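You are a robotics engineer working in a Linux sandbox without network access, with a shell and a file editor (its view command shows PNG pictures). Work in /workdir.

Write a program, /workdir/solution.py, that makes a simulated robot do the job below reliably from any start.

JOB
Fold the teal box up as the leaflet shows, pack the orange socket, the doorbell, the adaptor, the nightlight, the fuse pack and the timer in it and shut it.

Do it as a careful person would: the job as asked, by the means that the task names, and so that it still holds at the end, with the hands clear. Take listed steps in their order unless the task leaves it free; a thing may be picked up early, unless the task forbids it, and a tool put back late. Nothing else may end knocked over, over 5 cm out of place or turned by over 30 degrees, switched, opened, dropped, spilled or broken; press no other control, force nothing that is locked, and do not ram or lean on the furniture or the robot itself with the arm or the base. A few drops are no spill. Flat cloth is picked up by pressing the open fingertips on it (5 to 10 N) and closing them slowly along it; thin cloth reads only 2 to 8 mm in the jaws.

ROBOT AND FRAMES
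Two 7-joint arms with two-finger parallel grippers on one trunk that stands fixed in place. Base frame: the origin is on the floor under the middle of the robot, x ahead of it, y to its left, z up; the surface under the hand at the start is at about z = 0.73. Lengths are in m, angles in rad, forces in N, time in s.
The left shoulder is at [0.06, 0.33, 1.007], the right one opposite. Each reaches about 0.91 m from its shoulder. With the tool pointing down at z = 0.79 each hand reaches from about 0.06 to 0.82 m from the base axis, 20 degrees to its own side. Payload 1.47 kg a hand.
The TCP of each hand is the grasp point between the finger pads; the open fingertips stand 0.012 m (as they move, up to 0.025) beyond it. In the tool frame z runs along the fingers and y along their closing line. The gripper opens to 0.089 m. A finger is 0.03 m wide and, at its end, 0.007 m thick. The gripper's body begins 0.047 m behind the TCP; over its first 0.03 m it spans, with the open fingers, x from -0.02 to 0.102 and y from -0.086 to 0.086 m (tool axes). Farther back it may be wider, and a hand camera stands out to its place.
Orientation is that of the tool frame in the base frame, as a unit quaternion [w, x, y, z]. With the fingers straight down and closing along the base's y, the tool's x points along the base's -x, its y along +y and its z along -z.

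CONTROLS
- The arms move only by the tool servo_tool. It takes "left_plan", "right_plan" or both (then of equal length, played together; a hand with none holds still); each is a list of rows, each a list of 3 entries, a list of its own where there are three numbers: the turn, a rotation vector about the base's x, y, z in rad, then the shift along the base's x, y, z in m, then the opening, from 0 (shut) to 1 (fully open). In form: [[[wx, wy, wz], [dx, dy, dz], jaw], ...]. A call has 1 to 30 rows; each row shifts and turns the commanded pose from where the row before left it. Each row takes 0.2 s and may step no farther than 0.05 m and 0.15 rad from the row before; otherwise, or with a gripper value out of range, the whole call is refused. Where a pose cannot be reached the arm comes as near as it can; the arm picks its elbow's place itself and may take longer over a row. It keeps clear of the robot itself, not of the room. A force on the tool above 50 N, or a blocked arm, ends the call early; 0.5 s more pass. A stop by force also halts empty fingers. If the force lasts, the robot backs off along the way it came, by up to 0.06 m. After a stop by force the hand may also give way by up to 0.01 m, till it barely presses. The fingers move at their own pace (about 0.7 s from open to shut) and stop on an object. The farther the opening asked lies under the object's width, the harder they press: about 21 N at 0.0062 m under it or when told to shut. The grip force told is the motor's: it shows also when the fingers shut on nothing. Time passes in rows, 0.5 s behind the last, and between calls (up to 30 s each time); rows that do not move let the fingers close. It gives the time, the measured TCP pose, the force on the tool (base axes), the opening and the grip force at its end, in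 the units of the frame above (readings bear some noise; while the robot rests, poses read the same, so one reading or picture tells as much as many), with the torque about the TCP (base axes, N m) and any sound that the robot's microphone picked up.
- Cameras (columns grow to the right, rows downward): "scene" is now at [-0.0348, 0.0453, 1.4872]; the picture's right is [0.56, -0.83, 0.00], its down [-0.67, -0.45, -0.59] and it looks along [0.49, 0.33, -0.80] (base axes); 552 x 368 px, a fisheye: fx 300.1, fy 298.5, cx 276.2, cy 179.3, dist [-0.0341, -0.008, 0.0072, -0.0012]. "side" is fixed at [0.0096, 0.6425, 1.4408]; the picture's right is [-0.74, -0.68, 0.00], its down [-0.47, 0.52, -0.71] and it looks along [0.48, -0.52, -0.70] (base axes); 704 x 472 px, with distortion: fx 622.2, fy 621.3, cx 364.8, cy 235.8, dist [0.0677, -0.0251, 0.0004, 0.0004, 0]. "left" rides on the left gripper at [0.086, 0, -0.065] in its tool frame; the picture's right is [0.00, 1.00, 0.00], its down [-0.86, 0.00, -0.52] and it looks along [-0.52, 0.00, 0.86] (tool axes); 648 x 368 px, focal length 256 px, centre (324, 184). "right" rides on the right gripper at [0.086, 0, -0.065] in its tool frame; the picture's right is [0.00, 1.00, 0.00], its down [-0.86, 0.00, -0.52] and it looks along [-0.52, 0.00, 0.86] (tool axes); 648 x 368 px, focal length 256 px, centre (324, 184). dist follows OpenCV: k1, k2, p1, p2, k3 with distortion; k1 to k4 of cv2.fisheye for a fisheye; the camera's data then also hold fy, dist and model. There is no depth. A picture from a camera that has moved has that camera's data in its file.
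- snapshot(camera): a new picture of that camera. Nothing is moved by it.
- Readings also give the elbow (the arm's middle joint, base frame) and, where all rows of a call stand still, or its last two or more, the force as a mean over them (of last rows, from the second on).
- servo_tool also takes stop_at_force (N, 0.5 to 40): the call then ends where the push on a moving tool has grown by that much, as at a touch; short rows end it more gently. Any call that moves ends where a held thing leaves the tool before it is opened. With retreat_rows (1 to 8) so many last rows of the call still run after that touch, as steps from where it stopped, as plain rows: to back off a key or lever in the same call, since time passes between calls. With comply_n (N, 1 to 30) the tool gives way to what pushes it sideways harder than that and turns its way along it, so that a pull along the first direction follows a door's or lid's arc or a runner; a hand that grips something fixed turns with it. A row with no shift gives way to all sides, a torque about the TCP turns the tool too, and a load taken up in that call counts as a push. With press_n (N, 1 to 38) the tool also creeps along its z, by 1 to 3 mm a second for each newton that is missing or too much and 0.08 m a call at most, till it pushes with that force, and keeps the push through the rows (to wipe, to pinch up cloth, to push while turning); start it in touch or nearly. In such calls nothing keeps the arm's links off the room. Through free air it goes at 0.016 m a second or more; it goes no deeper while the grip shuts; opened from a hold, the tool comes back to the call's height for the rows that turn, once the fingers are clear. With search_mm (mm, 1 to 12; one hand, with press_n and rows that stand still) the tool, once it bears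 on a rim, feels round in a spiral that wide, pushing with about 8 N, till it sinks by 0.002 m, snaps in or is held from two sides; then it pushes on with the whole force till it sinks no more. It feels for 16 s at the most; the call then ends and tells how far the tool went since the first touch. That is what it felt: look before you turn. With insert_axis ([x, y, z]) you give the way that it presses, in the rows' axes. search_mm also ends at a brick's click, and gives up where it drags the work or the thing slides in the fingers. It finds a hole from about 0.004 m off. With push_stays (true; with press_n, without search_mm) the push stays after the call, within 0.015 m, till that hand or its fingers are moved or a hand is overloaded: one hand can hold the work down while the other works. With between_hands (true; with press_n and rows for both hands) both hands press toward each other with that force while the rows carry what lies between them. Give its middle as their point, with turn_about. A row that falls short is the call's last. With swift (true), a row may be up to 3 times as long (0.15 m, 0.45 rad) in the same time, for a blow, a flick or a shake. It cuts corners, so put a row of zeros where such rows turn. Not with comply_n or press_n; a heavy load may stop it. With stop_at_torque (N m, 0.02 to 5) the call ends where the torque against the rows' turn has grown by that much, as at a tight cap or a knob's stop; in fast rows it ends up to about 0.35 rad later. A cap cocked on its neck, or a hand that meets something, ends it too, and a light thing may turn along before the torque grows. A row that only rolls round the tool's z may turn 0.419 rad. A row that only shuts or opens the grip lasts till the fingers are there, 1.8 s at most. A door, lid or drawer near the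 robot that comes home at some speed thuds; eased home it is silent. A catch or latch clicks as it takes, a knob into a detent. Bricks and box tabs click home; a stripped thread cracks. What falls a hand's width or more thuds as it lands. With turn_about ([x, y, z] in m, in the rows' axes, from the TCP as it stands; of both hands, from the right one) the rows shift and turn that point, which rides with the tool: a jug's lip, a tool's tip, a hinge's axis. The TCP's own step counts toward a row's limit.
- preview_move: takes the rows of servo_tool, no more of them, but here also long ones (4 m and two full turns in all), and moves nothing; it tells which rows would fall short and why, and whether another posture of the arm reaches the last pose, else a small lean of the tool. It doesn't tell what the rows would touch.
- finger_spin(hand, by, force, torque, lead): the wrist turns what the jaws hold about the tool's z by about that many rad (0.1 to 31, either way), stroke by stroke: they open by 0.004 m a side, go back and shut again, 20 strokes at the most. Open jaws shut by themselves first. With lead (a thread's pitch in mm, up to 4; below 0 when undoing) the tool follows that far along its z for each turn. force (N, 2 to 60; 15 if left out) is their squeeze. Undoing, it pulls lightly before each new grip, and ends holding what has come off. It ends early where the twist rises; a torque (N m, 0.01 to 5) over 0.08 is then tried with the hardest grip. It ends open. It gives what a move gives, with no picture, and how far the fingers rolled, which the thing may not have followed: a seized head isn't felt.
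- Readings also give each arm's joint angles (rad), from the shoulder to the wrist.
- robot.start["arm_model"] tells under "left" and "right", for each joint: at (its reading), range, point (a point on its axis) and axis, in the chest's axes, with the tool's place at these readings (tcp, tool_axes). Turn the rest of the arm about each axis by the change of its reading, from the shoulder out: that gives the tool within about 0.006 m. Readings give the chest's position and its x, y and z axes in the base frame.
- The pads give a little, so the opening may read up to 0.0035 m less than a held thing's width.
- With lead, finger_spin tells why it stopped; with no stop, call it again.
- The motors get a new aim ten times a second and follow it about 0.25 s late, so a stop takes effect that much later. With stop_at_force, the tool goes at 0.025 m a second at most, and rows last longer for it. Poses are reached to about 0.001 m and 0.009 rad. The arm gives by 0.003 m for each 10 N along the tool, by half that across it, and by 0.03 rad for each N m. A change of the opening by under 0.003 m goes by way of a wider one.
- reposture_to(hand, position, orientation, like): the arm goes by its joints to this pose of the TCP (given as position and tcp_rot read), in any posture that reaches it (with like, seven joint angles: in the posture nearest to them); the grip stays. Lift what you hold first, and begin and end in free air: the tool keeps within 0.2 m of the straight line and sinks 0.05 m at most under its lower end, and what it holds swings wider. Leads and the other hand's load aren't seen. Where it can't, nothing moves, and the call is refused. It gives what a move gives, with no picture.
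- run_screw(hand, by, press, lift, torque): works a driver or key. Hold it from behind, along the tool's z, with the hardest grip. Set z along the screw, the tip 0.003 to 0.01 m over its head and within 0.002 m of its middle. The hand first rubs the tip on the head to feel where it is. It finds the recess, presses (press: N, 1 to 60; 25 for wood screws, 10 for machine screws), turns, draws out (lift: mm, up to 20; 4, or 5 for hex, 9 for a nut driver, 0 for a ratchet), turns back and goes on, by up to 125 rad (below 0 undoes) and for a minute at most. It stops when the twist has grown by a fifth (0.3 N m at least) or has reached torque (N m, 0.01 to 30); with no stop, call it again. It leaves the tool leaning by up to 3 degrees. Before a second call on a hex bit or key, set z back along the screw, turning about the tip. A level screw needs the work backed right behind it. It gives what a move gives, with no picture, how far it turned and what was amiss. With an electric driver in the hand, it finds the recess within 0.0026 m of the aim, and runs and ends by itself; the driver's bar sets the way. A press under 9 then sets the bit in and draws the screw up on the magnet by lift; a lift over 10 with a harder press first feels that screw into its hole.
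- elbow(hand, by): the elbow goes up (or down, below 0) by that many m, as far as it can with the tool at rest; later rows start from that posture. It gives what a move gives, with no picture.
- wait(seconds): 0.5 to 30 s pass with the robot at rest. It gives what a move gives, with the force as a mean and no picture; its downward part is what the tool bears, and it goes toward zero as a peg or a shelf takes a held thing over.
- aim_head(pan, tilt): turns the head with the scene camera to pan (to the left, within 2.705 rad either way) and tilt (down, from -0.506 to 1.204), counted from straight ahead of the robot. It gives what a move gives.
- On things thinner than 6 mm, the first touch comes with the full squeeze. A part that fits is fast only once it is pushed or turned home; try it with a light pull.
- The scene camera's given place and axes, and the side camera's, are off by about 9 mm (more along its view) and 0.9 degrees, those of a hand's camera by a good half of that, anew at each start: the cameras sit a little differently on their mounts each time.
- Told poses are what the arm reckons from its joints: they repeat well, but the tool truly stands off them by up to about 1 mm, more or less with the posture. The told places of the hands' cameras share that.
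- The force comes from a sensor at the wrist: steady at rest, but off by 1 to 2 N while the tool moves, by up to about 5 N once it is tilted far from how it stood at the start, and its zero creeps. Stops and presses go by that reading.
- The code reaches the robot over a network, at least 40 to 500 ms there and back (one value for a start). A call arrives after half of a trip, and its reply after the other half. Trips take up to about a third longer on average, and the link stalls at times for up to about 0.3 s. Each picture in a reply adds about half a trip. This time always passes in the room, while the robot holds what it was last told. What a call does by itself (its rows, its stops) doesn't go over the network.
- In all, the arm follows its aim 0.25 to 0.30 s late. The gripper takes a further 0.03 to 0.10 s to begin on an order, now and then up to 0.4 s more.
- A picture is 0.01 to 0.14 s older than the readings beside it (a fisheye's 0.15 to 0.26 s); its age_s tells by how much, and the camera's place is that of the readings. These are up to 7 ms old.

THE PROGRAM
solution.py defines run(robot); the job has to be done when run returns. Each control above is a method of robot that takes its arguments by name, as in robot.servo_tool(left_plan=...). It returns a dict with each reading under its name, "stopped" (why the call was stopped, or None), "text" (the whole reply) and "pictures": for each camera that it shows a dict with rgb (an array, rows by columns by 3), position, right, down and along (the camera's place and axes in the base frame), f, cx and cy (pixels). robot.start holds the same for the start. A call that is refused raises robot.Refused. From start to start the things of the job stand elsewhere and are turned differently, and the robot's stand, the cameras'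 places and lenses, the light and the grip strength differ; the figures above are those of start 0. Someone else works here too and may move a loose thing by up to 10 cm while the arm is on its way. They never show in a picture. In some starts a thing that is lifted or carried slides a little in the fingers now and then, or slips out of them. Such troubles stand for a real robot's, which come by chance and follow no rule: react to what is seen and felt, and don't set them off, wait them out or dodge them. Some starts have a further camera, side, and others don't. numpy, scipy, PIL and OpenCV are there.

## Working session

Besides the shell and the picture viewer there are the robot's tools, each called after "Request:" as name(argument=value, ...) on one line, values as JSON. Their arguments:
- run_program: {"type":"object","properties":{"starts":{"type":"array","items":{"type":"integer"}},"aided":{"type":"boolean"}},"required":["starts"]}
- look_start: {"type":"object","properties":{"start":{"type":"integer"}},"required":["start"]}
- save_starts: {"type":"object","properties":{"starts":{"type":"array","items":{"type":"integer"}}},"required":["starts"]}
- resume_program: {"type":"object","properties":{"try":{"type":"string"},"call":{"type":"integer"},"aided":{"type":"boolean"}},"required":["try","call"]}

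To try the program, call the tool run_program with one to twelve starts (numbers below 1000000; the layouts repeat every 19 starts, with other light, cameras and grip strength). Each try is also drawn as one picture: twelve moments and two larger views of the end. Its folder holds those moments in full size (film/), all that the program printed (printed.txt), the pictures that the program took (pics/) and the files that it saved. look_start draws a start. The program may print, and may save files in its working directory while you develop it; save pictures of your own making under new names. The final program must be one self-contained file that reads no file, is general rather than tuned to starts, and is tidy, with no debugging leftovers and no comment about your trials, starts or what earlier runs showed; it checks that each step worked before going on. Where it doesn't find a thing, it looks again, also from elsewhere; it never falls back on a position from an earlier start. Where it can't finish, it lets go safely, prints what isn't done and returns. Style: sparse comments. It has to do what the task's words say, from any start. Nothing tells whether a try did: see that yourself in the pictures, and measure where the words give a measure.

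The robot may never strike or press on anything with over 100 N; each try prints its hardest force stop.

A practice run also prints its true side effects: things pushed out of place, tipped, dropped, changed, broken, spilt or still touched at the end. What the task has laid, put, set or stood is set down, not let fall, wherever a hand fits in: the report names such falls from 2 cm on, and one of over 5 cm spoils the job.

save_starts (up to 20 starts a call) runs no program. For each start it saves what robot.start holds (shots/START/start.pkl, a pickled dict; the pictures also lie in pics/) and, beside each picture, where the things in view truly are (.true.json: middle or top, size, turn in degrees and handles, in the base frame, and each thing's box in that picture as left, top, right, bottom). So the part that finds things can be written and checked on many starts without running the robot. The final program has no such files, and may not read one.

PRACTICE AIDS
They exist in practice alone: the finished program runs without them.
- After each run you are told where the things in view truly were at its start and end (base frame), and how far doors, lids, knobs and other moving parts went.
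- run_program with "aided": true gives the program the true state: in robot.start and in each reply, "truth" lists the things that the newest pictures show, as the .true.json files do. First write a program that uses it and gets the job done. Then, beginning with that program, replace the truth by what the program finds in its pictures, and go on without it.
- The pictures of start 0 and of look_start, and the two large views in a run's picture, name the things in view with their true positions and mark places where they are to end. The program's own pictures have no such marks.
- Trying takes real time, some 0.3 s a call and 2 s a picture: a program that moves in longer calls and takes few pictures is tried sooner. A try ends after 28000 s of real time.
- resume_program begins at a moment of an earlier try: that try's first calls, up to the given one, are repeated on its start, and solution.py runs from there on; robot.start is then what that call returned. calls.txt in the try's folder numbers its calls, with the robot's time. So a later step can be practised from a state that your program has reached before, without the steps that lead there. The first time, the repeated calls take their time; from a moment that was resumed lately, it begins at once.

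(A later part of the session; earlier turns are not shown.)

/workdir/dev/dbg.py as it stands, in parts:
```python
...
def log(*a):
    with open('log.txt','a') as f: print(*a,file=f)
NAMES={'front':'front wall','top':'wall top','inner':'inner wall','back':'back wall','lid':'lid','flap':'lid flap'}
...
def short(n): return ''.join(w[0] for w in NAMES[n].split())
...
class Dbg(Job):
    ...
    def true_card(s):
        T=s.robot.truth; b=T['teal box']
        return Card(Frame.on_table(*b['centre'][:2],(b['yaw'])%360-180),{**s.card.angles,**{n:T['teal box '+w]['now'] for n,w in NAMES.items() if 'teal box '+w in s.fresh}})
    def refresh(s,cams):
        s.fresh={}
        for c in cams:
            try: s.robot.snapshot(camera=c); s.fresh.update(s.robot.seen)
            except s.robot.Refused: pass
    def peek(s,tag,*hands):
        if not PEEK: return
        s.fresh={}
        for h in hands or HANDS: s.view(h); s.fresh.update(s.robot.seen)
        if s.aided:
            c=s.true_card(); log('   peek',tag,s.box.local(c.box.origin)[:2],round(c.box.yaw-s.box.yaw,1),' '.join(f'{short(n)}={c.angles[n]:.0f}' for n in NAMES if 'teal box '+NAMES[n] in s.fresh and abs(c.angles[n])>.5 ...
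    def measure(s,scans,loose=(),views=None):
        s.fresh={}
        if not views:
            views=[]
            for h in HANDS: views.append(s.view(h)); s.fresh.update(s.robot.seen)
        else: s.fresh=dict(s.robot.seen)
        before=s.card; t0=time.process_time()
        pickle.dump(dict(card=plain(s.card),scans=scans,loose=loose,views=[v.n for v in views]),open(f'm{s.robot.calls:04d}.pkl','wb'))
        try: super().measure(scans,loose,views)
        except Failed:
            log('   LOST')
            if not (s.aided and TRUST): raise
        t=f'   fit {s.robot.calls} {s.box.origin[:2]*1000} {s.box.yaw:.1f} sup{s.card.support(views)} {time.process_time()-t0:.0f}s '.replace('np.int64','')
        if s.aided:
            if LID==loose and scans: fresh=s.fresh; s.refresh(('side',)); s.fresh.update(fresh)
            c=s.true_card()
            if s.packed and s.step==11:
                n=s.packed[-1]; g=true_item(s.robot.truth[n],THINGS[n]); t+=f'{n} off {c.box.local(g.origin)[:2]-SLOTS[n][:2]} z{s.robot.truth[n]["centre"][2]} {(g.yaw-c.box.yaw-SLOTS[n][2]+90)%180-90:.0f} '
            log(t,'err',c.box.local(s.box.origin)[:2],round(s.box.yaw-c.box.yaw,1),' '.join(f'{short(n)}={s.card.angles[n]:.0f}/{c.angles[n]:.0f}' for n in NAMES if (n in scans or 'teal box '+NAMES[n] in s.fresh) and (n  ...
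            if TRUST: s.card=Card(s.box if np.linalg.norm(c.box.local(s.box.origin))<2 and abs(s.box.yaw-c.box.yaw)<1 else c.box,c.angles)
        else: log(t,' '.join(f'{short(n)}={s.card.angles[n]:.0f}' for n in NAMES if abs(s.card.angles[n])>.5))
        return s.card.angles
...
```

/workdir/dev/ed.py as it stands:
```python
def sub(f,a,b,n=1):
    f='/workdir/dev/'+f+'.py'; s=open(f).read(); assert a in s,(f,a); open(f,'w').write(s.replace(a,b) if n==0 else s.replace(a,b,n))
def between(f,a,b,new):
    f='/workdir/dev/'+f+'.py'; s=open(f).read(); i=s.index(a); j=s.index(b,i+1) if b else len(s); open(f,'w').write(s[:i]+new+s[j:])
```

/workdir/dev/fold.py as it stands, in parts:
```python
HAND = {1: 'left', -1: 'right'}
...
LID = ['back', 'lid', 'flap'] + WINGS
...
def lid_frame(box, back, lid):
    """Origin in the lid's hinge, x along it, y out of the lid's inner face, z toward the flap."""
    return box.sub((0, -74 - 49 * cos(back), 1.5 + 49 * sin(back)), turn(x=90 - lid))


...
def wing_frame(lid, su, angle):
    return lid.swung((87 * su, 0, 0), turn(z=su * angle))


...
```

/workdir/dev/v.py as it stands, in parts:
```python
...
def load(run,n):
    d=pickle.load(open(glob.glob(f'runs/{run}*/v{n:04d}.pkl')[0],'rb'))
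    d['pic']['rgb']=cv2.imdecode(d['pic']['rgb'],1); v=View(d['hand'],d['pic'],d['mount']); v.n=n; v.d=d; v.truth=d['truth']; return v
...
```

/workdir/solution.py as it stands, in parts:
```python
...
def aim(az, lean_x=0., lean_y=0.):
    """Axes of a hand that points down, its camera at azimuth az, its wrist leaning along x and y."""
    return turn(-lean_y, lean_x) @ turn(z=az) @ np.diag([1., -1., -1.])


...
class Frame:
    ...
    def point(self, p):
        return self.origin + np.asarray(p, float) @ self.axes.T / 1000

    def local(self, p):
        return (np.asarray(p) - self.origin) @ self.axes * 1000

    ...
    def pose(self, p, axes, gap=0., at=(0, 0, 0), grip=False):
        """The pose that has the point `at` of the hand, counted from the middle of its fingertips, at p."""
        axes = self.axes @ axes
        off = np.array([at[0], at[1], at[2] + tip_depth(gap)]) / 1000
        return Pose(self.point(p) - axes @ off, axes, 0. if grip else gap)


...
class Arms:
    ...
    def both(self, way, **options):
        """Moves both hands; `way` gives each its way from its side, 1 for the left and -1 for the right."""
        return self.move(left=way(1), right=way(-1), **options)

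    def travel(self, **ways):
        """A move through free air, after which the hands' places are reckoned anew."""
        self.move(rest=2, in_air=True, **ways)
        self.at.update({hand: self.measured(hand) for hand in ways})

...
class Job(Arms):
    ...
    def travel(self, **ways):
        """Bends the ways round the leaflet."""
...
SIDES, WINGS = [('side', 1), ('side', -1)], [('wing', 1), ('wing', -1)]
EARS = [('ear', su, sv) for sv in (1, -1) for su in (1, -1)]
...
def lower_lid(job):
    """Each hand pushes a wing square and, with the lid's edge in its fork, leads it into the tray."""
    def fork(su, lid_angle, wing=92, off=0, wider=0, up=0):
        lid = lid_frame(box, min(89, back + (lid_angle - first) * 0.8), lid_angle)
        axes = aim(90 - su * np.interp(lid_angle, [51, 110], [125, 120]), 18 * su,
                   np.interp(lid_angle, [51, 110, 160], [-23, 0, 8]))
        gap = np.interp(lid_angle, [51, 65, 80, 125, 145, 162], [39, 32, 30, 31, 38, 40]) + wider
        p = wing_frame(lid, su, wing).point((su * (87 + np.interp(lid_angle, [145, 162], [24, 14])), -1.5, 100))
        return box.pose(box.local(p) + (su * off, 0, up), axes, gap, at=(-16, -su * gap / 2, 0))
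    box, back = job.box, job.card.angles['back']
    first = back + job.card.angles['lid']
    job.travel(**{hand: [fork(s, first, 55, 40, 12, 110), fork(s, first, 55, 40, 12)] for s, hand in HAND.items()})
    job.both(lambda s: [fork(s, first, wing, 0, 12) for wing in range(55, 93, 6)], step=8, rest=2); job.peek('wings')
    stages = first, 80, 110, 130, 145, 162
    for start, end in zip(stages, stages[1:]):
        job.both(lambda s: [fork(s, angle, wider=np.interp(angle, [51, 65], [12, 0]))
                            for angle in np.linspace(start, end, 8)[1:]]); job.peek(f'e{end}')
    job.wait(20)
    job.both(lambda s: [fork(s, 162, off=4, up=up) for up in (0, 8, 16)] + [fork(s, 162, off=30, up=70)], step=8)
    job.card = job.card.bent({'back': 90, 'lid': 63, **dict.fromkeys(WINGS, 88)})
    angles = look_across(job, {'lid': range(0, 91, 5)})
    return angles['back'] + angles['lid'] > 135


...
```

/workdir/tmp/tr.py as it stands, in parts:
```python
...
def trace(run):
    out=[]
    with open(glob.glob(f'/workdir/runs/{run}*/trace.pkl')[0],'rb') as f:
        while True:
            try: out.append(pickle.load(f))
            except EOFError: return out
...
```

```bash
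cd /workdir && ls runs/050_start68 | grep -v '^v0\|^m0' ; cat runs/050_start68/printed.txt | head -20; python3 - <<'E'
import pickle
f=open('runs/050_start68/trace.pkl','rb')
while True:
    try: n,k,kw,r=pickle.load(f)
    except EOFError: break
    if 384<=n<=389:
        print(n,k,{a:(len(b) if isinstance(b,list) else b) for a,b in kw.items()},r['stopped'],r['left_position'],r['left_finger_gap'],[l for l in r['text'].split('\n') if not l.startswith(('left_','right_','chest','head','time'))])
E
```

```text
calls.txt
film
film.png
log.txt
pics
printed.txt
solution.py
state0.pkl
state1.pkl
state10.pkl
state11.pkl
state2.pkl
state3.pkl
state4.pkl
state5.pkl
state6.pkl
state7.pkl
state8.pkl
state9.pkl
trace.pkl
384 servo_tool {'left_plan': 2, 'stop_at_force': 5} None [0.6562, 0.2749, 0.7618] 0.046 ["left joints allow a turn about the tool's z of: [2.793, -4.363]"]
385 servo_tool {'left_plan': 4} None [0.6561, 0.2749, 0.7632] 0.034 ["left joints allow a turn about the tool's z of: [2.793, -4.363]"]
386 servo_tool {'left_plan': 15} None [0.3635, 0.146, 0.8307] 0.034 ["left joints allow a turn about the tool's z of: [2.094, -4.189]"]
387 servo_tool {'left_plan': 8} stopped in row 8 (left hand): the held thing left the tool; the commanded pose is now the measured one [0.3743, -0.0627, 0.8316] 0.0 ["left joints allow a turn about the tool's z of: [2.967, -4.363]", 'stopped in row 8 (left hand): the held thing left the tool; the commanded pose is now the measured one']
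388 servo_tool {'left_plan': 2} None [0.3732, -0.0619, 0.8316] 0.0 ["left joints allow a turn about the tool's z of: [2.967, -3.84]"]
389 servo_tool {'left_plan': 15} None [0.4503, 0.3008, 0.9501] 0.0 ["left joints allow a turn about the tool's z of: [0.873, -5.411]"]
```

```bash
cd /workdir && cat dev/ed.py && python3 - <<'E'
import sys; sys.path.insert(0,'dev')
from ed import *
sub('dev/dbg.py',"    def measure(s,scans","""    def tell(s,tag,cams=('left',)):
        if not s.aided: return
        s.refresh(cams)
        if 'teal box' not in s.fresh or 'teal box lid' not in s.fresh or 'teal box back wall' not in s.fresh:
            f=s.fresh; s.refresh(('scene',)); s.fresh.update(f)
        c=s.true_card(); log('   tell',tag,s.box.local(c.box.origin)[:2],round(c.box.yaw-s.box.yaw,1),' '.join(f'{short(n)}={c.angles[n]:.0f}' for n in LID if 'teal box '+NAMES[n] in s.fresh))
    def measure(s,scans""")
E
cp dev/fold.py tmp/fold_050.py
cat > tmp/x1.py <<'E'
def lower_lid(job):
    def fork(su, lid_angle, wing=92, off=0, wider=0, up=0):
        lid = lid_frame(box, min(89, back + (lid_angle - first) * 0.8), lid_angle)
        axes = aim(90 - su * np.interp(lid_angle, [51, 110], [125, 120]), 18 * su,
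                   np.interp(lid_angle, [51, 110, 160], [-23, 0, 8]))
        gap = np.interp(lid_angle, [51, 65, 80, 125, 145, 162], [39, 32, 30, 31, 38, 40]) + wider
        p = wing_frame(lid, su, wing).point((su * (87 + np.interp(lid_angle, [145, 162], [24, 14])), -1.5, 100))
        return box.pose(box.local(p) + (su * off, 0, up), axes, gap, at=(-16, -su * gap / 2, 0))
    box, back = job.box, job.card.angles['back']
    first = back + job.card.angles['lid']
    log(back, first); job.tell('start')
    job.travel(**{hand: [fork(s, first, 55, 40, 12, 110), fork(s, first, 55, 40, 12)] for s, hand in HAND.items()})
    job.both(lambda s: [fork(s, first, wing, 0, 12) for wing in range(55, 93, 6)], step=8, rest=2); job.tell('wings')
    stages = first, 66, 80, 90, 100, 110, 120, 130
    for start, end in zip(stages, stages[1:]):
        job.both(lambda s: [fork(s, angle, wider=np.interp(angle, [51, 65], [12, 0]))
                            for angle in np.linspace(start, end, 4)[1:]], rest=3); job.tell(f'e{end}')
    job.peek('end')
    return True
STEPS=STEPS[:12]+(('lower',lower_lid),)
E
dev/mk from=050_start58:12 peek=1 until=13 && cat tmp/x1.py >> solution.py
```

```text
def sub(f,a,b,n=1):
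    f='/workdir/dev/'+f+'.py'; s=open(f).read(); assert a in s,(f,a); open(f,'w').write(s.replace(a,b) if n==0 else s.replace(a,b,n))
def between(f,a,b,new):
    f='/workdir/dev/'+f+'.py'; s=open(f).read(); i=s.index(a); j=s.index(b,i+1) if b else len(s); open(f,'w').write(s[:i]+new+s[j:])
runs/050_start58 call 387Traceback (most recent call last):
  File "<stdin>", line 3, in <module>
  File "/workdir/dev/ed.py", line 2, in sub
    f='/workdir/dev/'+f+'.py'; s=open(f).read(); assert a in s,(f,a); open(f,'w').write(s.replace(a,b) if n==0 else s.replace(a,b,n))
                                 ~~~~^^^
FileNotFoundError: [Errno 2] No such file or directory: '/workdir/dev/dev/dbg.py.py'
```

```bash
cd /workdir && python3 - <<'E'
import sys; sys.path.insert(0,'dev')
from ed import *
sub('dbg',"    def measure(s,scans","""    def tell(s,tag,cams=('left',)):
        if not s.aided: return
        s.refresh(cams)
        if 'teal box' not in s.fresh or 'teal box lid' not in s.fresh or 'teal box back wall' not in s.fresh:
            f=s.fresh; s.refresh(('scene',)); s.fresh.update(f)
        c=s.true_card(); log('   tell',tag,s.box.local(c.box.origin)[:2],round(c.box.yaw-s.box.yaw,1),' '.join(f'{short(n)}={c.angles[n]:.0f}' for n in LID if 'teal box '+NAMES[n] in s.fresh))
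    def measure(s,scans""")
E
cp dev/fold.py tmp/fold_050.py
cat > tmp/x1.py <<'E'
def lower_lid(job):
    def fork(su, lid_angle, wing=92, off=0, wider=0, up=0):
        lid = lid_frame(box, min(89, back + (lid_angle - first) * 0.8), lid_angle)
        axes = aim(90 - su * np.interp(lid_angle, [51, 110], [125, 120]), 18 * su,
                   np.interp(lid_angle, [51, 110, 160], [-23, 0, 8]))
        gap = np.interp(lid_angle, [51, 65, 80, 125, 145, 162], [39, 32, 30, 31, 38, 40]) + wider
        p = wing_frame(lid, su, wing).point((su * (87 + np.interp(lid_angle, [145, 162], [24, 14])), -1.5, 100))
        return box.pose(box.local(p) + (su * off, 0, up), axes, gap, at=(-16, -su * gap / 2, 0))
    box, back = job.box, job.card.angles['back']
    first = back + job.card.angles['lid']
    log(back, first); job.tell('start')
    job.travel(**{hand: [fork(s, first, 55, 40, 12, 110), fork(s, first, 55, 40, 12)] for s, hand in HAND.items()})
    job.both(lambda s: [fork(s, first, wing, 0, 12) for wing in range(55, 93, 6)], step=8, rest=2); job.tell('wings')
    stages = first, 66, 80, 90, 100, 110, 120, 130
    for start, end in zip(stages, stages[1:]):
        job.both(lambda s: [fork(s, angle, wider=np.interp(angle, [51, 65], [12, 0]))
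                            for angle in np.linspace(start, end, 4)[1:]], rest=3); job.tell(f'e{end}')
    job.peek('end')
    return True
STEPS=STEPS[:12]+(('lower',lower_lid),)
E
dev/mk from=050_start58:12 peek=1 until=13 && cat tmp/x1.py >> solution.py
```

```text
runs/050_start58 call 387
```

Request:
resume_program(try="050_start58", call=387, aided=true)

```text
start 58: the program ran to its end; ended at 942 s after 27 calls; force stops 0; side effects: pk box right dust is still touched; pk box left dust is still touched; picture: runs/051_start58/film.png
truly, at the start (base frame, m): teal box middle [0.466, -0.062, 0.731], turned -180.0 degrees; orange socket middle [0.256, 0.146, 0.74], turned 95.0 degrees; teal box inside top [0.466, -0.063, 0.733], turned -180.0 degrees; doorbell middle [0.585, 0.171, 0.74], turned -174.0 degrees; adaptor middle [0.315, 0.355, 0.74], turned 157.0 degrees; nightlight middle [0.612, 0.281, 0.74], turned -26.0 degrees; fuse pack middle [0.395, 0.261, 0.74], turned -86.0 degrees; timer middle [0.385, 0.185, 0.74], turned -177.0 degrees; teal box front wall middle [0.466, 0.037, 0.731], turned to -0.0 degrees (shut 90.0, open 0.0); teal box wall top middle [0.466, 0.065, 0.731], turned to -0.0 degrees (shut 90.0, open 0.0); teal box inner wall middle [0.466, 0.092, 0.731], turned to -0.0 degrees (shut 90.0, open 0.0); teal box right front ear middle [0.35, 0.038, 0.731], turned to -0.0 degrees (shut 90.0, open 0.0); teal box left front ear middle [0.582, 0.039, 0.731], turned to -0.0 degrees (shut 90.0, open 0.0); teal box right side middle [0.35, -0.062, 0.731], turned to 0.0 degrees (shut 90.0, open 0.0); teal box left side middle [0.582, -0.061, 0.731], turned to 0.0 degrees (shut 90.0, open 0.0); teal box back wall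 middle [0.467, -0.16, 0.731], turned to -0.0 degrees (shut 90.0, open 0.0)
truly, at the end (base frame, m): teal box middle [0.37, 0.0, 0.731], turned -90.0 degrees; orange socket middle [0.421, -0.035, 0.743], turned 90.0 degrees; teal box inside top [0.372, 0.0, 0.733], turned -90.0 degrees; doorbell middle [0.33, -0.004, 0.743], turned -90.0 degrees; adaptor middle [0.367, -0.055, 0.743], turned 180.0 degrees; nightlight middle [0.412, 0.052, 0.743], turned 180.0 degrees; fuse pack middle [0.37, -0.003, 0.743], turned 90.0 degrees; timer middle [0.361, 0.049, 0.743], turned -1.0 degrees; teal box left lid wing middle [0.385, 0.088, 0.824], turned to 86.3 degrees (shut 90.0, open 0.0); teal box right lid wing middle [0.385, -0.089, 0.824], turned to 83.8 degrees (shut 90.0, open 0.0); teal box lid middle [0.401, 0.0, 0.833], turned to 41.9 degrees (shut 90.0, open 0.0); teal box left side middle [0.37, 0.091, 0.756], turned to 89.9 degrees (shut 90.0, open 0.0); teal box right side middle [0.37, -0.092, 0.756], turned to 88.8 degrees (shut 90.0, open 0.0); teal box lid flap middle [0.337, -0.001, 0.883], turned to 60.6 degrees (shut 90.0, open 0.0); teal box left back ear middle [0.438, 0.064, 0.756], turned to 94.9 degrees (shut 90.0, open 0.0); teal box right back ear middle [0.441, -0.065, 0.757], turned to 90.2 degrees (shut 90.0, open 0.0)
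truly, parts that move: teal box front wall turns from 90 (shut) to 0 (open) degrees: -0 at the start, -0 to 91 on the way, 89.5 at the end; teal box wall top turns from 90 (shut) to 0 (open) degrees: -0 at the start, -0 to 97.7 on the way, 81.3 at the end; teal box inner wall turns from 90 (shut) to 0 (open) degrees: -0 at the start, -0 to 109.4 on the way, 97.8 at the end; teal box right front ear turns from 90 (shut) to 0 (open) degrees: -0 at the start, -1.4 to 145.8 on the way, 89.6 at the end; teal box left front ear turns from 90 (shut) to 0 (open) degrees: -0 at the start, -2.9 to 146.6 on the way, 89.6 at the end; teal box right side turns from 90 (shut) to 0 (open) degrees: 0 at the start, 0 to 135.5 on the way, 88.8 at the end; teal box left side turns from 90 (shut) to 0 (open) degrees: 0 at the start, 0 to 136.6 on the way, 89.9 at the end; teal box back wall turns from 90 (shut) to 0 (open) degrees: -0 at the start, -0.3 to 68.1 on the way, 68 at the end
```

```bash
cd /workdir && cut -c1-250 runs/051_start58/log.txt | sed 's/ J\[[^]]*\]//g'; for r in 57 58 59 60 64 66 68 69 70 72 73 75; do echo $r $(awk '/^== 5/,/^== 10/' runs/050_start$r/log.txt | grep '^   fit' | sed 's/.*err \[[^]]*\] [-0-9.]* //' | tr '\n' '|'); done
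```

```text
== 12 lower call 387 t 908
38.422222530654246 45.43275338688184
   tell start [-1. -0.] 0.1 llw=55 rlw=55
[391 914] lower_lid:1490 |l [ 145.  -205.4  124.8] e[-0.4  0.2 -0.1] F[ 0.6  0.9 -0.3] g50.8 |r [-145.3 -205.4  125. ] e[0.2 0.2 0.1] F[ 0.  -0.6  0. ] g50.8 || left hand out of reach, approached
[392 918] lower_lid:1491 |l [  92.8 -202.5  128.6] e[ 1.3 -0.6  0.1] F[4.1 0.6 0.2] g51.2 |r [ -92.8 -202.4  128.9] e[-1.2 -0.5  0.4] F[-3.3 -1.   0.2] g51.2
   tell wings [-0. -0.] 0.1 bw=40 l=6 lf=61 llw=81 rlw=85
[394 921] lower_lid:1494 |l [  98.8 -149.8  158. ] e[ 0.5 -0.8  0.8] F[ 3.7 -0.6  0.7] g31.7 |r [ -99.5 -149.3  158.3] e[-1.1 -0.3  1.1] F[-3.  -0.6  0.7] g31.7
   tell e66 [-0.  2.] 0.1 bw=58 l=10 lf=61 llw=84 rlw=88
[396 923] lower_lid:1494 |l [ 100.8 -113.7  166.3] e[ 1.1 -0.5  0.3] F[ 4.   0.3 -0.2] g30.0 |r [-100.7 -114.1  167. ] e[-1. -1.  1.] F[-3.7 -0.8  1. ] g30.0
   tell e80 [-0.  7.] 0.1 bw=68 l=11 lf=61 llw=84 rlw=85
[398 926] lower_lid:1494 |l [101.2 -87.8 168.1] e[ 1.  -0.1  0.8] F[ 3.8 -0.1  1.1] g30.0 |r [-101.2  -87.9  168.5] e[-1.  -0.3  1.2] F[-3.3 -0.4  0.5] g30.0
   tell e90 [-0.  7.] 0.1 l=14 lf=61 llw=86 rlw=85
[401 929] lower_lid:1494 |l [102.  -63.4 165.4] e[ 1.3 -0.8  0.9] F[ 4.1 -0.8  1.2] g30.0 |r [-100.9  -62.4  165.1] e[-0.2  0.1  0.6] F[-3.6  0.3  1.3] g30.7
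   tell e100 [-0.  7.] 0.1 l=16 lf=61 llw=84 rlw=87
[404 933] lower_lid:1494 |l [102.4 -39.3 158.2] e[1.3 0.1 0.5] F[ 4.2 -0.1  0.1] g30.0 |r [-101.5  -39.4  158.6] e[-0.3 -0.1  0.9] F[-3.7 -0.4  0.5] g30.4
   tell e110 [-0.  7.] 0.1 l=18 lf=61 llw=85 rlw=86
[407 936] lower_lid:1494 |l [102.2 -25.  148.1] e[ 1.  -0.2  0.9] F[ 4.5 -0.2  0.4] g30.0 |r [-101.5  -25.   147.9] e[-0.3 -0.3  0.7] F[-3.5 -0.   0.9] g30.4
   tell e120 [-0.  7.] 0.1 l=28 lf=61 llw=86 rlw=87
[410 940] lower_lid:1494 |l [101.8 -12.4 134. ] e[ 1.   0.7 -0.4] F[4.7 1.2 0.4] g32.7 |r [-101.5  -12.9  134.9] e[-0.7  0.1  0.5] F[-3.2 -0.6  0.3] g32.3
   tell e130 [1. 9.] 0.1 l=42 lf=61 llw=86 rlw=84
   peek end [1. 9.] 0.1 l=42 lf=61 ls=90 llw=86 lbe=95 rs=89 rlw=84 rbe=90
== END 414 939.8
57 lfe=78/77|rfe=80/79|lbe=95/96|rbe=96/96|fw=91/90|bw=44/44 l=7/7|llw=55/55 rlw=55/55|lf=61/60|
58 lfe=78/78|rfe=77/77|lbe=95/96|rbe=96/96|fw=91/90|bw=44/44 l=7/7|llw=57/55 rlw=56/56|l=17/7 lf=72/61|
59 lfe=77/76|rfe=78/77|lbe=97/96|rbe=97/96|fw=89/90 lbe=100/96 rbe=100/96|bw=44/44 l=7/7|llw=56/55 rlw=55/55|lf=51/62|
60 lfe=77/76|rfe=76/76|lbe=96/96|rbe=95/96|fw=91/90|bw=44/44 l=7/7|llw=55/55 rlw=54/54|lf=61/61|
64 lfe=78/77|rfe=78/77|lbe=97/95|rbe=97/97|fw=90/90|bw=41/41 l=11/6|llw=56/55 rlw=55/55|lf=52/62|
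66 lfe=79/78|rfe=78/77|lbe=97/95|rbe=97/96|fw=91/90|bw=44/44 l=7/6|llw=56/55 rlw=55/55|lf=51/61|
68 lfe=77/77|rfe=77/77|lbe=94/96|rbe=93/96|fw=93/90|bw=44/44 l=7/7|llw=56/56 rlw=52/52|lf=60/60|
69 lfe=77/77|rfe=83/76|lbe=96/97 rfe=84/76|rfe=84/76 rbe=95/96|fw=91/90|bw=44/44 l=6/6|llw=56/55 rlw=54/54|lf=61/60|
70 lfe=76/75|rfe=77/76|lbe=97/97|rbe=96/96|fw=91/90|bw=44/44 l=7/6|llw=54/55 rlw=55/55|lf=51/61|
72 lfe=80/78|rfe=81/79|lbe=97/96|rbe=99/99|fw=89/90|bw=45/45 l=6/7|llw=55/55 rlw=56/56|lf=52/61|
73 lfe=78/77|rfe=78/77|lbe=96/96|rbe=97/96|fw=90/90|bw=44/44 l=7/7|llw=55/55 rlw=55/55|l=16/7 lf=43/61|
75 lfe=77/76|rfe=75/75|lbe=95/96|rbe=96/97|fw=90/90|bw=44/44 l=7/7|llw=56/55 rlw=57/57|lf=50/60|
```

```bash
cd /workdir && ls runs/050_start58/film runs/050_start73/film; tail -3 runs/050_start73/calls.txt | cut -c1-200;  awk '/^== 12/,/^== 13/' runs/050_start73/log.txt | cut -c1-250 | sed 's/ J\[[^]]*\]//g'; python3 - <<'E'
import pickle
f=open('runs/050_start58/trace.pkl','rb')
while True:
    try: n,k,kw,r=pickle.load(f)
    except EOFError: break
    if 390<=n<=398:
        print(n,k,r['time_s'],r['left_ft_force'],r['left_torque'],r['right_ft_force'],r['right_torque'],[l for l in r['text'].split('\n') if not l.startswith(('left','right','chest','head','time','truth'))])
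E
```

```text
runs/050_start58/film:
00_0s.png
01_51s.png
02_74s.png
03_114s.png
04_143s.png
05_230s.png
06_300s.png
07_419s.png
08_560s.png
09_772s.png
10_902s.png
11_1048s.png

runs/050_start73/film:
00_0s.png
01_53s.png
02_75s.png
03_113s.png
04_160s.png
05_201s.png
06_324s.png
07_404s.png
08_567s.png
09_777s.png
10_865s.png
11_941s.png
469 940.3 s snapshot
470 940.4 s snapshot
471 940.6 s snapshot
== 12 lower the lid call 453 t 889
[455 894] lower_lid:1285 |l [ 145.2 -203.   127.9] e[-0.3 -0.   1. ] F[-0.6  0.2  0.5] g50.7 |r [-144.7 -202.8  127.5] e[0.7 0.2 0.6] F[ 0.7  0.3 -0.7] g50.7 || left hand out of reach, approached
[456 897] lower_lid:1286 |l [  93.3 -199.2  130.6] e[1.7 0.  0.1] F[ 2.4 -0.   0.7] g51.1 |r [ -92.3 -199.6  130.1] e[-0.8 -0.3 -0.4] F[-2.8 -0.1 -0.4] g51.1
[457 900] lower_lid:1289 |l [ 100.4 -112.9  166.5] e[0.7 0.1 0.5] F[3.5 0.3 0.7] g30.4 |r [-100.8 -113.5  166.2] e[-1.1 -0.5  0.2] F[-2.5 -0.5  0.7] g30.0
[458 902] lower_lid:1289 |l [102.4 -39.8 158.1] e[ 1.2 -0.5  0.4] F[ 2.6 -0.2  1.7] g30.4 |r [-101.9  -40.2  158.3] e[-0.7 -0.9  0.6] F[-2.3  0.6  1.3] g30.0
[459 905] lower_lid:1289 |l [102.1 -11.9 133.9] e[ 1.3  1.1 -0.5] F[2.5 1.  1.3] g33.5 |r [-101.6  -13.   134.5] e[-0.8 -0.   0.1] F[-2.3  0.5  1.6] g33.1
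[460 907] lower_lid:1289 |l [100.9  -5.1 118.4] e[ 1.3 -3.9  6.5] F[ 6.2 -2.3 12.1] g38.6 |r [-98.8  -6.4 119.4] e[ 0.8 -5.2  7.5] F[-3.3 -3.5 11.3] g38.6
[461 909] lower_lid:1289 |l [ 99.1  -7.1 109.7] e[-0.5 -9.8 16.9] F[ 7.7 -6.5 25.2] g42.5 |r [-96.   -8.9 110. ] e[  3.6 -11.6  17.2] F[-1.8 -9.1 23.4] g41.3
[464 934] lower_lid:1292 |l [128.9   1.9 162.7] e[-0.6 -0.8 -0.1] F[-0.1  0.4  0.3] g39.8 |r [-128.8    2.3  162.8] e[ 0.8 -0.4  0. ] F[-0.4  0.1  0.3] g39.4
[465 937] look_across:1270 |l [169.   -0.9 191.9] e[-1.  -0.9 -0.1] F[-0.3  0.2  0.2] g88.9 |r [-168.7   -0.8  192.3] e[ 1.3 -0.8  0.3] F[0.5 0.1 0.1] g88.5
   LOST
== FAILED Failed('the box was lost from sight')
390 servo_tool 917.0 [-0.4, 4.5, 0.1] [-0.15, -0.07, -0.09] [0.8, -3.3, 0.1] [-0.05, 0.08, 0.16] []
391 servo_tool 920.1 [0.0, 3.4, 0.4] [-0.08, -0.04, -0.08] [0.6, -3.2, 0.4] [-0.05, 0.09, 0.12] []
392 servo_tool 922.6 [0.1, 4.2, 1.0] [-0.04, -0.03, -0.1] [0.8, -2.9, -0.1] [-0.02, 0.07, 0.1] []
393 servo_tool 925.7 [-0.2, 3.4, 0.9] [-0.09, 0.03, -0.11] [-0.4, -3.1, 0.3] [-0.05, 0.08, 0.12] []
394 servo_tool 928.8 [3.5, 4.9, 10.3] [-0.32, -0.1, -0.04] [4.5, -4.4, 9.5] [0.21, -0.14, -0.07] []
395 servo_tool 931.4 [6.3, 7.8, 26.9] [-0.66, -0.36, 0.06] [7.4, -5.4, 23.9] [0.67, -0.33, -0.16] []
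396 wait 952.2 [5.4, 6.5, 25.1] [-0.73, -0.29, 0.03] [6.0, -5.0, 22.6] [0.63, -0.33, -0.14] []
397 servo_tool 953.9 [-0.8, 2.4, 1.0] [-0.06, 0.02, -0.1] [0.4, -2.1, 0.6] [-0.05, 0.12, 0.11] ['stopped in row 4 (left hand): the held thing left the tool; the commanded pose is now the measured one']
398 servo_tool 956.8 [-0.3, 1.0, -0.4] [-0.14, -0.08, -0.03] [0.6, -0.4, -1.0] [0.06, 0.02, 0.03] []
```

```bash
cd /workdir && python3 - <<'E'
import sys; sys.path.insert(0,'dev')
from ed import *
between('dbg',"    def tell(s,tag","    def measure(s,scans","""    def tell(s,tag,cams=('left','right','scene')):
        if not s.aided: return
        s.refresh(cams); T=s.fresh; t=''
        for n,w in (('teal box lid','lid'),('teal box lid flap','flap'),('teal box front wall','front'),('teal box','base'),('teal box inside','in')):
            if n in T: t+=f' {w}{s.box.local(T[n]["centre"]) if "centre" in T[n] else ""}'
        log('   tell',tag,t,' '.join(f'{short(n)}={T["teal box "+NAMES[n]]["now"]:.0f}' for n in LID+SIDES+EARS[2:] if 'teal box '+NAMES[n] in T))
""")
s=open('tmp/x1.py').read()
s=s.replace("stages = first, 66, 80, 90, 100, 110, 120, 130","stages = first, 80, 110, 130, 145").replace("np.linspace(start, end, 4)[1:]], rest=3)","np.linspace(start, end, 8)[1:]])").replace("; job.tell('wings')","").replace("; job.tell('start')","").replace("; job.tell(f'e{end}')","; end>100 and job.tell(f'e{end}')")
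open('tmp/x1.py','w').write(s)
E
dev/mk from=050_start58:12 peek=1 until=13 && cat tmp/x1.py >> solution.py
```

```text
runs/050_start58 call 387
```

Request:
resume_program(try="050_start58", call=387, aided=true)

```text
start 58: the program ran to its end; ended at 934 s after 18 calls; force stops 0; side effects: pk box right dust is still touched; pk box left dust is still touched; picture: runs/052_start58/film.png
truly, at the start (base frame, m): teal box middle [0.466, -0.062, 0.731], turned -180.0 degrees; orange socket middle [0.256, 0.146, 0.74], turned 95.0 degrees; teal box inside top [0.466, -0.063, 0.733], turned -180.0 degrees; doorbell middle [0.585, 0.171, 0.74], turned -174.0 degrees; adaptor middle [0.315, 0.355, 0.74], turned 157.0 degrees; nightlight middle [0.612, 0.281, 0.74], turned -26.0 degrees; fuse pack middle [0.395, 0.261, 0.74], turned -86.0 degrees; timer middle [0.385, 0.185, 0.74], turned -177.0 degrees; teal box front wall middle [0.466, 0.037, 0.731], turned to -0.0 degrees (shut 90.0, open 0.0); teal box wall top middle [0.466, 0.065, 0.731], turned to -0.0 degrees (shut 90.0, open 0.0); teal box inner wall middle [0.466, 0.092, 0.731], turned to -0.0 degrees (shut 90.0, open 0.0); teal box right front ear middle [0.35, 0.038, 0.731], turned to -0.0 degrees (shut 90.0, open 0.0); teal box left front ear middle [0.582, 0.039, 0.731], turned to -0.0 degrees (shut 90.0, open 0.0); teal box right side middle [0.35, -0.062, 0.731], turned to 0.0 degrees (shut 90.0, open 0.0); teal box left side middle [0.582, -0.061, 0.731], turned to 0.0 degrees (shut 90.0, open 0.0); teal box back wall middle [0.467, -0.16, 0.731], turned to -0.0 degrees (shut 90.0, open 0.0)
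truly, at the end (base frame, m): teal box middle [0.374, -0.001, 0.731], turned -90.0 degrees; orange socket middle [0.424, -0.037, 0.743], turned 89.0 degrees; teal box inside top [0.376, -0.001, 0.733], turned -90.0 degrees; doorbell middle [0.333, -0.005, 0.743], turned -91.0 degrees; adaptor middle [0.37, -0.056, 0.743], turned 179.0 degrees; nightlight middle [0.417, 0.051, 0.743], turned 179.0 degrees; fuse pack middle [0.373, -0.004, 0.743], turned 89.0 degrees; timer middle [0.365, 0.048, 0.743], turned -1.0 degrees; teal box right lid wing middle [0.377, -0.089, 0.807], turned to 87.8 degrees (shut 90.0, open 0.0); teal box left lid wing middle [0.379, 0.086, 0.807], turned to 87.8 degrees (shut 90.0, open 0.0); teal box right side middle [0.373, -0.093, 0.756], turned to 88.8 degrees (shut 90.0, open 0.0); teal box left side middle [0.375, 0.09, 0.756], turned to 89.9 degrees (shut 90.0, open 0.0); teal box lid middle [0.391, -0.002, 0.82], turned to 54.5 degrees (shut 90.0, open 0.0); teal box left back ear middle [0.443, 0.062, 0.756], turned to 94.9 degrees (shut 90.0, open 0.0); teal box right back ear middle [0.444, -0.066, 0.757], turned to 90.1 degrees (shut 90.0, open 0.0); teal box lid flap middle [0.317, -0.001, 0.851], turned to 60.6 degrees (shut 90.0, open 0.0)
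truly, parts that move: teal box front wall turns from 90 (shut) to 0 (open) degrees: -0 at the start, -0 to 89.5 on the way, 89.5 at the end; teal box wall top turns from 90 (shut) to 0 (open) degrees: -0 at the start, -0 to 81.3 on the way, 81.3 at the end; teal box inner wall turns from 90 (shut) to 0 (open) degrees: -0 at the start, -0 to 97.8 on the way, 97.8 at the end; teal box right front ear turns from 90 (shut) to 0 (open) degrees: -0 at the start, -0 to -0 on the way, -0 at the end; teal box left front ear turns from 90 (shut) to 0 (open) degrees: -0 at the start, -0 to -0 on the way, -0 at the end; teal box right side turns from 90 (shut) to 0 (open) degrees: 0 at the start, 0 to 88.8 on the way, 88.8 at the end; teal box left side turns from 90 (shut) to 0 (open) degrees: 0 at the start, 0 to 89.9 on the way, 89.9 at the end; teal box back wall turns from 90 (shut) to 0 (open) degrees: -0 at the start, -0 to 69.6 on the way, 69.6 at the end
```

```bash
cd /workdir; cut -c1-250 runs/052_start58/log.txt | sed 's/ J\[[^]]*\]//g'
```

```text
== 12 lower call 387 t 908
38.422222530654246 45.43275338688184
[389 913] lower_lid:1490 |l [ 145.4 -205.9  125.1] e[-0.  -0.3  0.2] F[ 0.7  0.8 -0.2] g50.8 |r [-145.8 -206.   125.2] e[-0.3 -0.4  0.3] F[ 0.  -0.4 -0.3] g50.8 || left hand out of reach, approac
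[390 917] lower_lid:1491 |l [  92.3 -201.9  128.8] e[ 0.8 -0.   0.3] F[ 4.   0.1 -0.2] g51.2 |r [ -92.5 -201.4  128.2] e[-0.9  0.5 -0.3] F[-3.4 -0.2  0. ] g51.2
[391 920] lower_lid:1494 |l [ 100.5 -113.   166.6] e[0.8 0.2 0.6] F[ 3.4  0.2 -0.1] g30.7 |r [-100.2 -112.8  166.1] e[-0.5  0.3  0.1] F[-3.1 -0.3 -0.8] g31.4
[392 922] lower_lid:1494 |l [101.1 -39.4 157.9] e[-0.  -0.   0.2] F[ 3.6 -0.4  0.2] g30.4 |r [-101.9  -38.4  158. ] e[-0.7  0.9  0.3] F[-2.5 -1.   0.5] g30.7
   tell e110  lid[ -0.9 -47.  115. ] flap[ -0.  -2. 183.] base[-0.  3.  1.] in l=20 lf=61 llw=88 rlw=86 ls=90 rs=89 lbe=95 rbe=90
[396 927] lower_lid:1494 |l [100.5 -11.7 135. ] e[-0.3  1.4  0.6] F[4.1 1.4 1.3] g33.7 |r [-101.5  -11.8  134.6] e[-0.7  1.2  0.2] F[-2.9 -0.5  0.2] g32.7
   tell e130  lid[  0. -24. 104.] flap[ -0.1  39.  153. ] base[-0.  5.  1.] in l=39 lf=61 llw=88 rlw=86 ls=90 rs=89 lbe=95 rbe=90
[400 931] lower_lid:1494 |l [ 99.4  -0.3 111.7] e[-0.2  1.  -0.2] F[ 3.1  0.9 -0.5] g38.3 |r [-100.2    0.3  111.9] e[-0.6  1.5 -0. ] F[-3.1 -0.7  0.7] g37.6
   tell e145  lid[ -1. -12.  90.] flap[ -0.1  62.  121. ] base[-0.  5.  1.] in l=54 lf=61 llw=88 rlw=88 ls=90 rs=89 lbe=95 rbe=90
   peek end [-0.  5.] 0.1 l=54 lf=61 ls=90 llw=88 lbe=95 rs=89 rlw=88 rbe=90
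== END 405 931.2
```

```bash
cd /workdir && cat tmp/t11.py; cat tmp/ov.py; grep -n 'lf=43' runs/050_start73/log.txt | cut -c1-100
```

```text
exec(open("tmp/ov.py").read().split("\nif __name")[0])
run=sys.argv[1]; ims=[]
for n in sys.argv[2].split(','):
    m=pickle.load(open(glob.glob(f'runs/{run}*/m{int(n):04d}.pkl')[0],'rb')); views=[load(run,k) for k in m['views']]
    j=Job.__new__(Job); j.card=unplain(m['card'])
    loose=m.get('loose', SIDES+EARS if m['views'][0]<110 else LID)
    try: j.measure(m['scans'],loose,views)
    except Failed as e: print(e)
    print({short(k):round(float(a)) for k,a in j.card.angles.items() if a}, j.card.support(views))
    ims+=[overlay(v,j.card,2) for v in views]
montage(ims,2,int(sys.argv[3]) if len(sys.argv)>3 else 800)
sys_argv=None; exec(open("dev/v.py").read().split("if __na"+"me__")[0])
def true_card(T,card):
    b=T['teal box']; return Card(Frame.on_table(*b['centre'][:2],b['yaw']%360-180),{**card.angles,**{n:T['teal box '+w]['now'] for n,w in NAMES.items() if 'teal box '+w in T}})
def overlay(v,card,reach=3):
    im=cv2.resize(v.d['pic']['rgb'],None,fx=2,fy=2,interpolation=cv2.INTER_CUBIC); o,rim,uv,out,off=card.match(v,reach)
    for p,f in zip(uv,off): cv2.circle(im,tuple(int(round(a*2+.5)) for a in p),2,(255,255,0) if np.isfinite(f) else (255,0,0),-1)
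    return label(im,v.n)
if __name__=='__main__':
    o=dict(a.split('=') for a in sys.argv[1:] if '=' in a); ims=[]
    for a in sys.argv[1:]:
        if '=' not in a:
            run,ns=a.split(':')
            for n in ns.split(','):
                v=load(run,int(n)); c=unplain(v.d['card']); ims.append(overlay(v,true_card(v.truth,c) if v.truth and o.get('t','1')=='1' else c))
    montage(ims,int(o.get('c',2)),int(o.get('w',760)))
229:   fit 284 [390.6  -0.1] 3.5 sup((446), 557) 1s  err [-0.5 -1.1] 0.5 l=16/7 lf=43/61
```

```bash
cd /workdir && python3 tmp/t11.py 050_start73 284 && cp tmp/a.png tmp/b.png && python3 tmp/ov.py 050_start73:283,284 w=800 && python3 -c "
import cv2,numpy as np
a=cv2.imread('tmp/a.png');b=cv2.imread('tmp/b.png');cv2.imwrite('tmp/a.png',np.vstack([b,a]))"
```

```text
{'fw': 90, 'wt': 82, 'iw': 97, 'bw': 38, 'l': 16, 'lf': 43, 'ls': 90, 'llw': 53, 'lfe': 89, 'lbe': 98, 'rs': 89, 'rlw': 59, 'rfe': 89, 'rbe': 97} (np.int64(446), 557)
```

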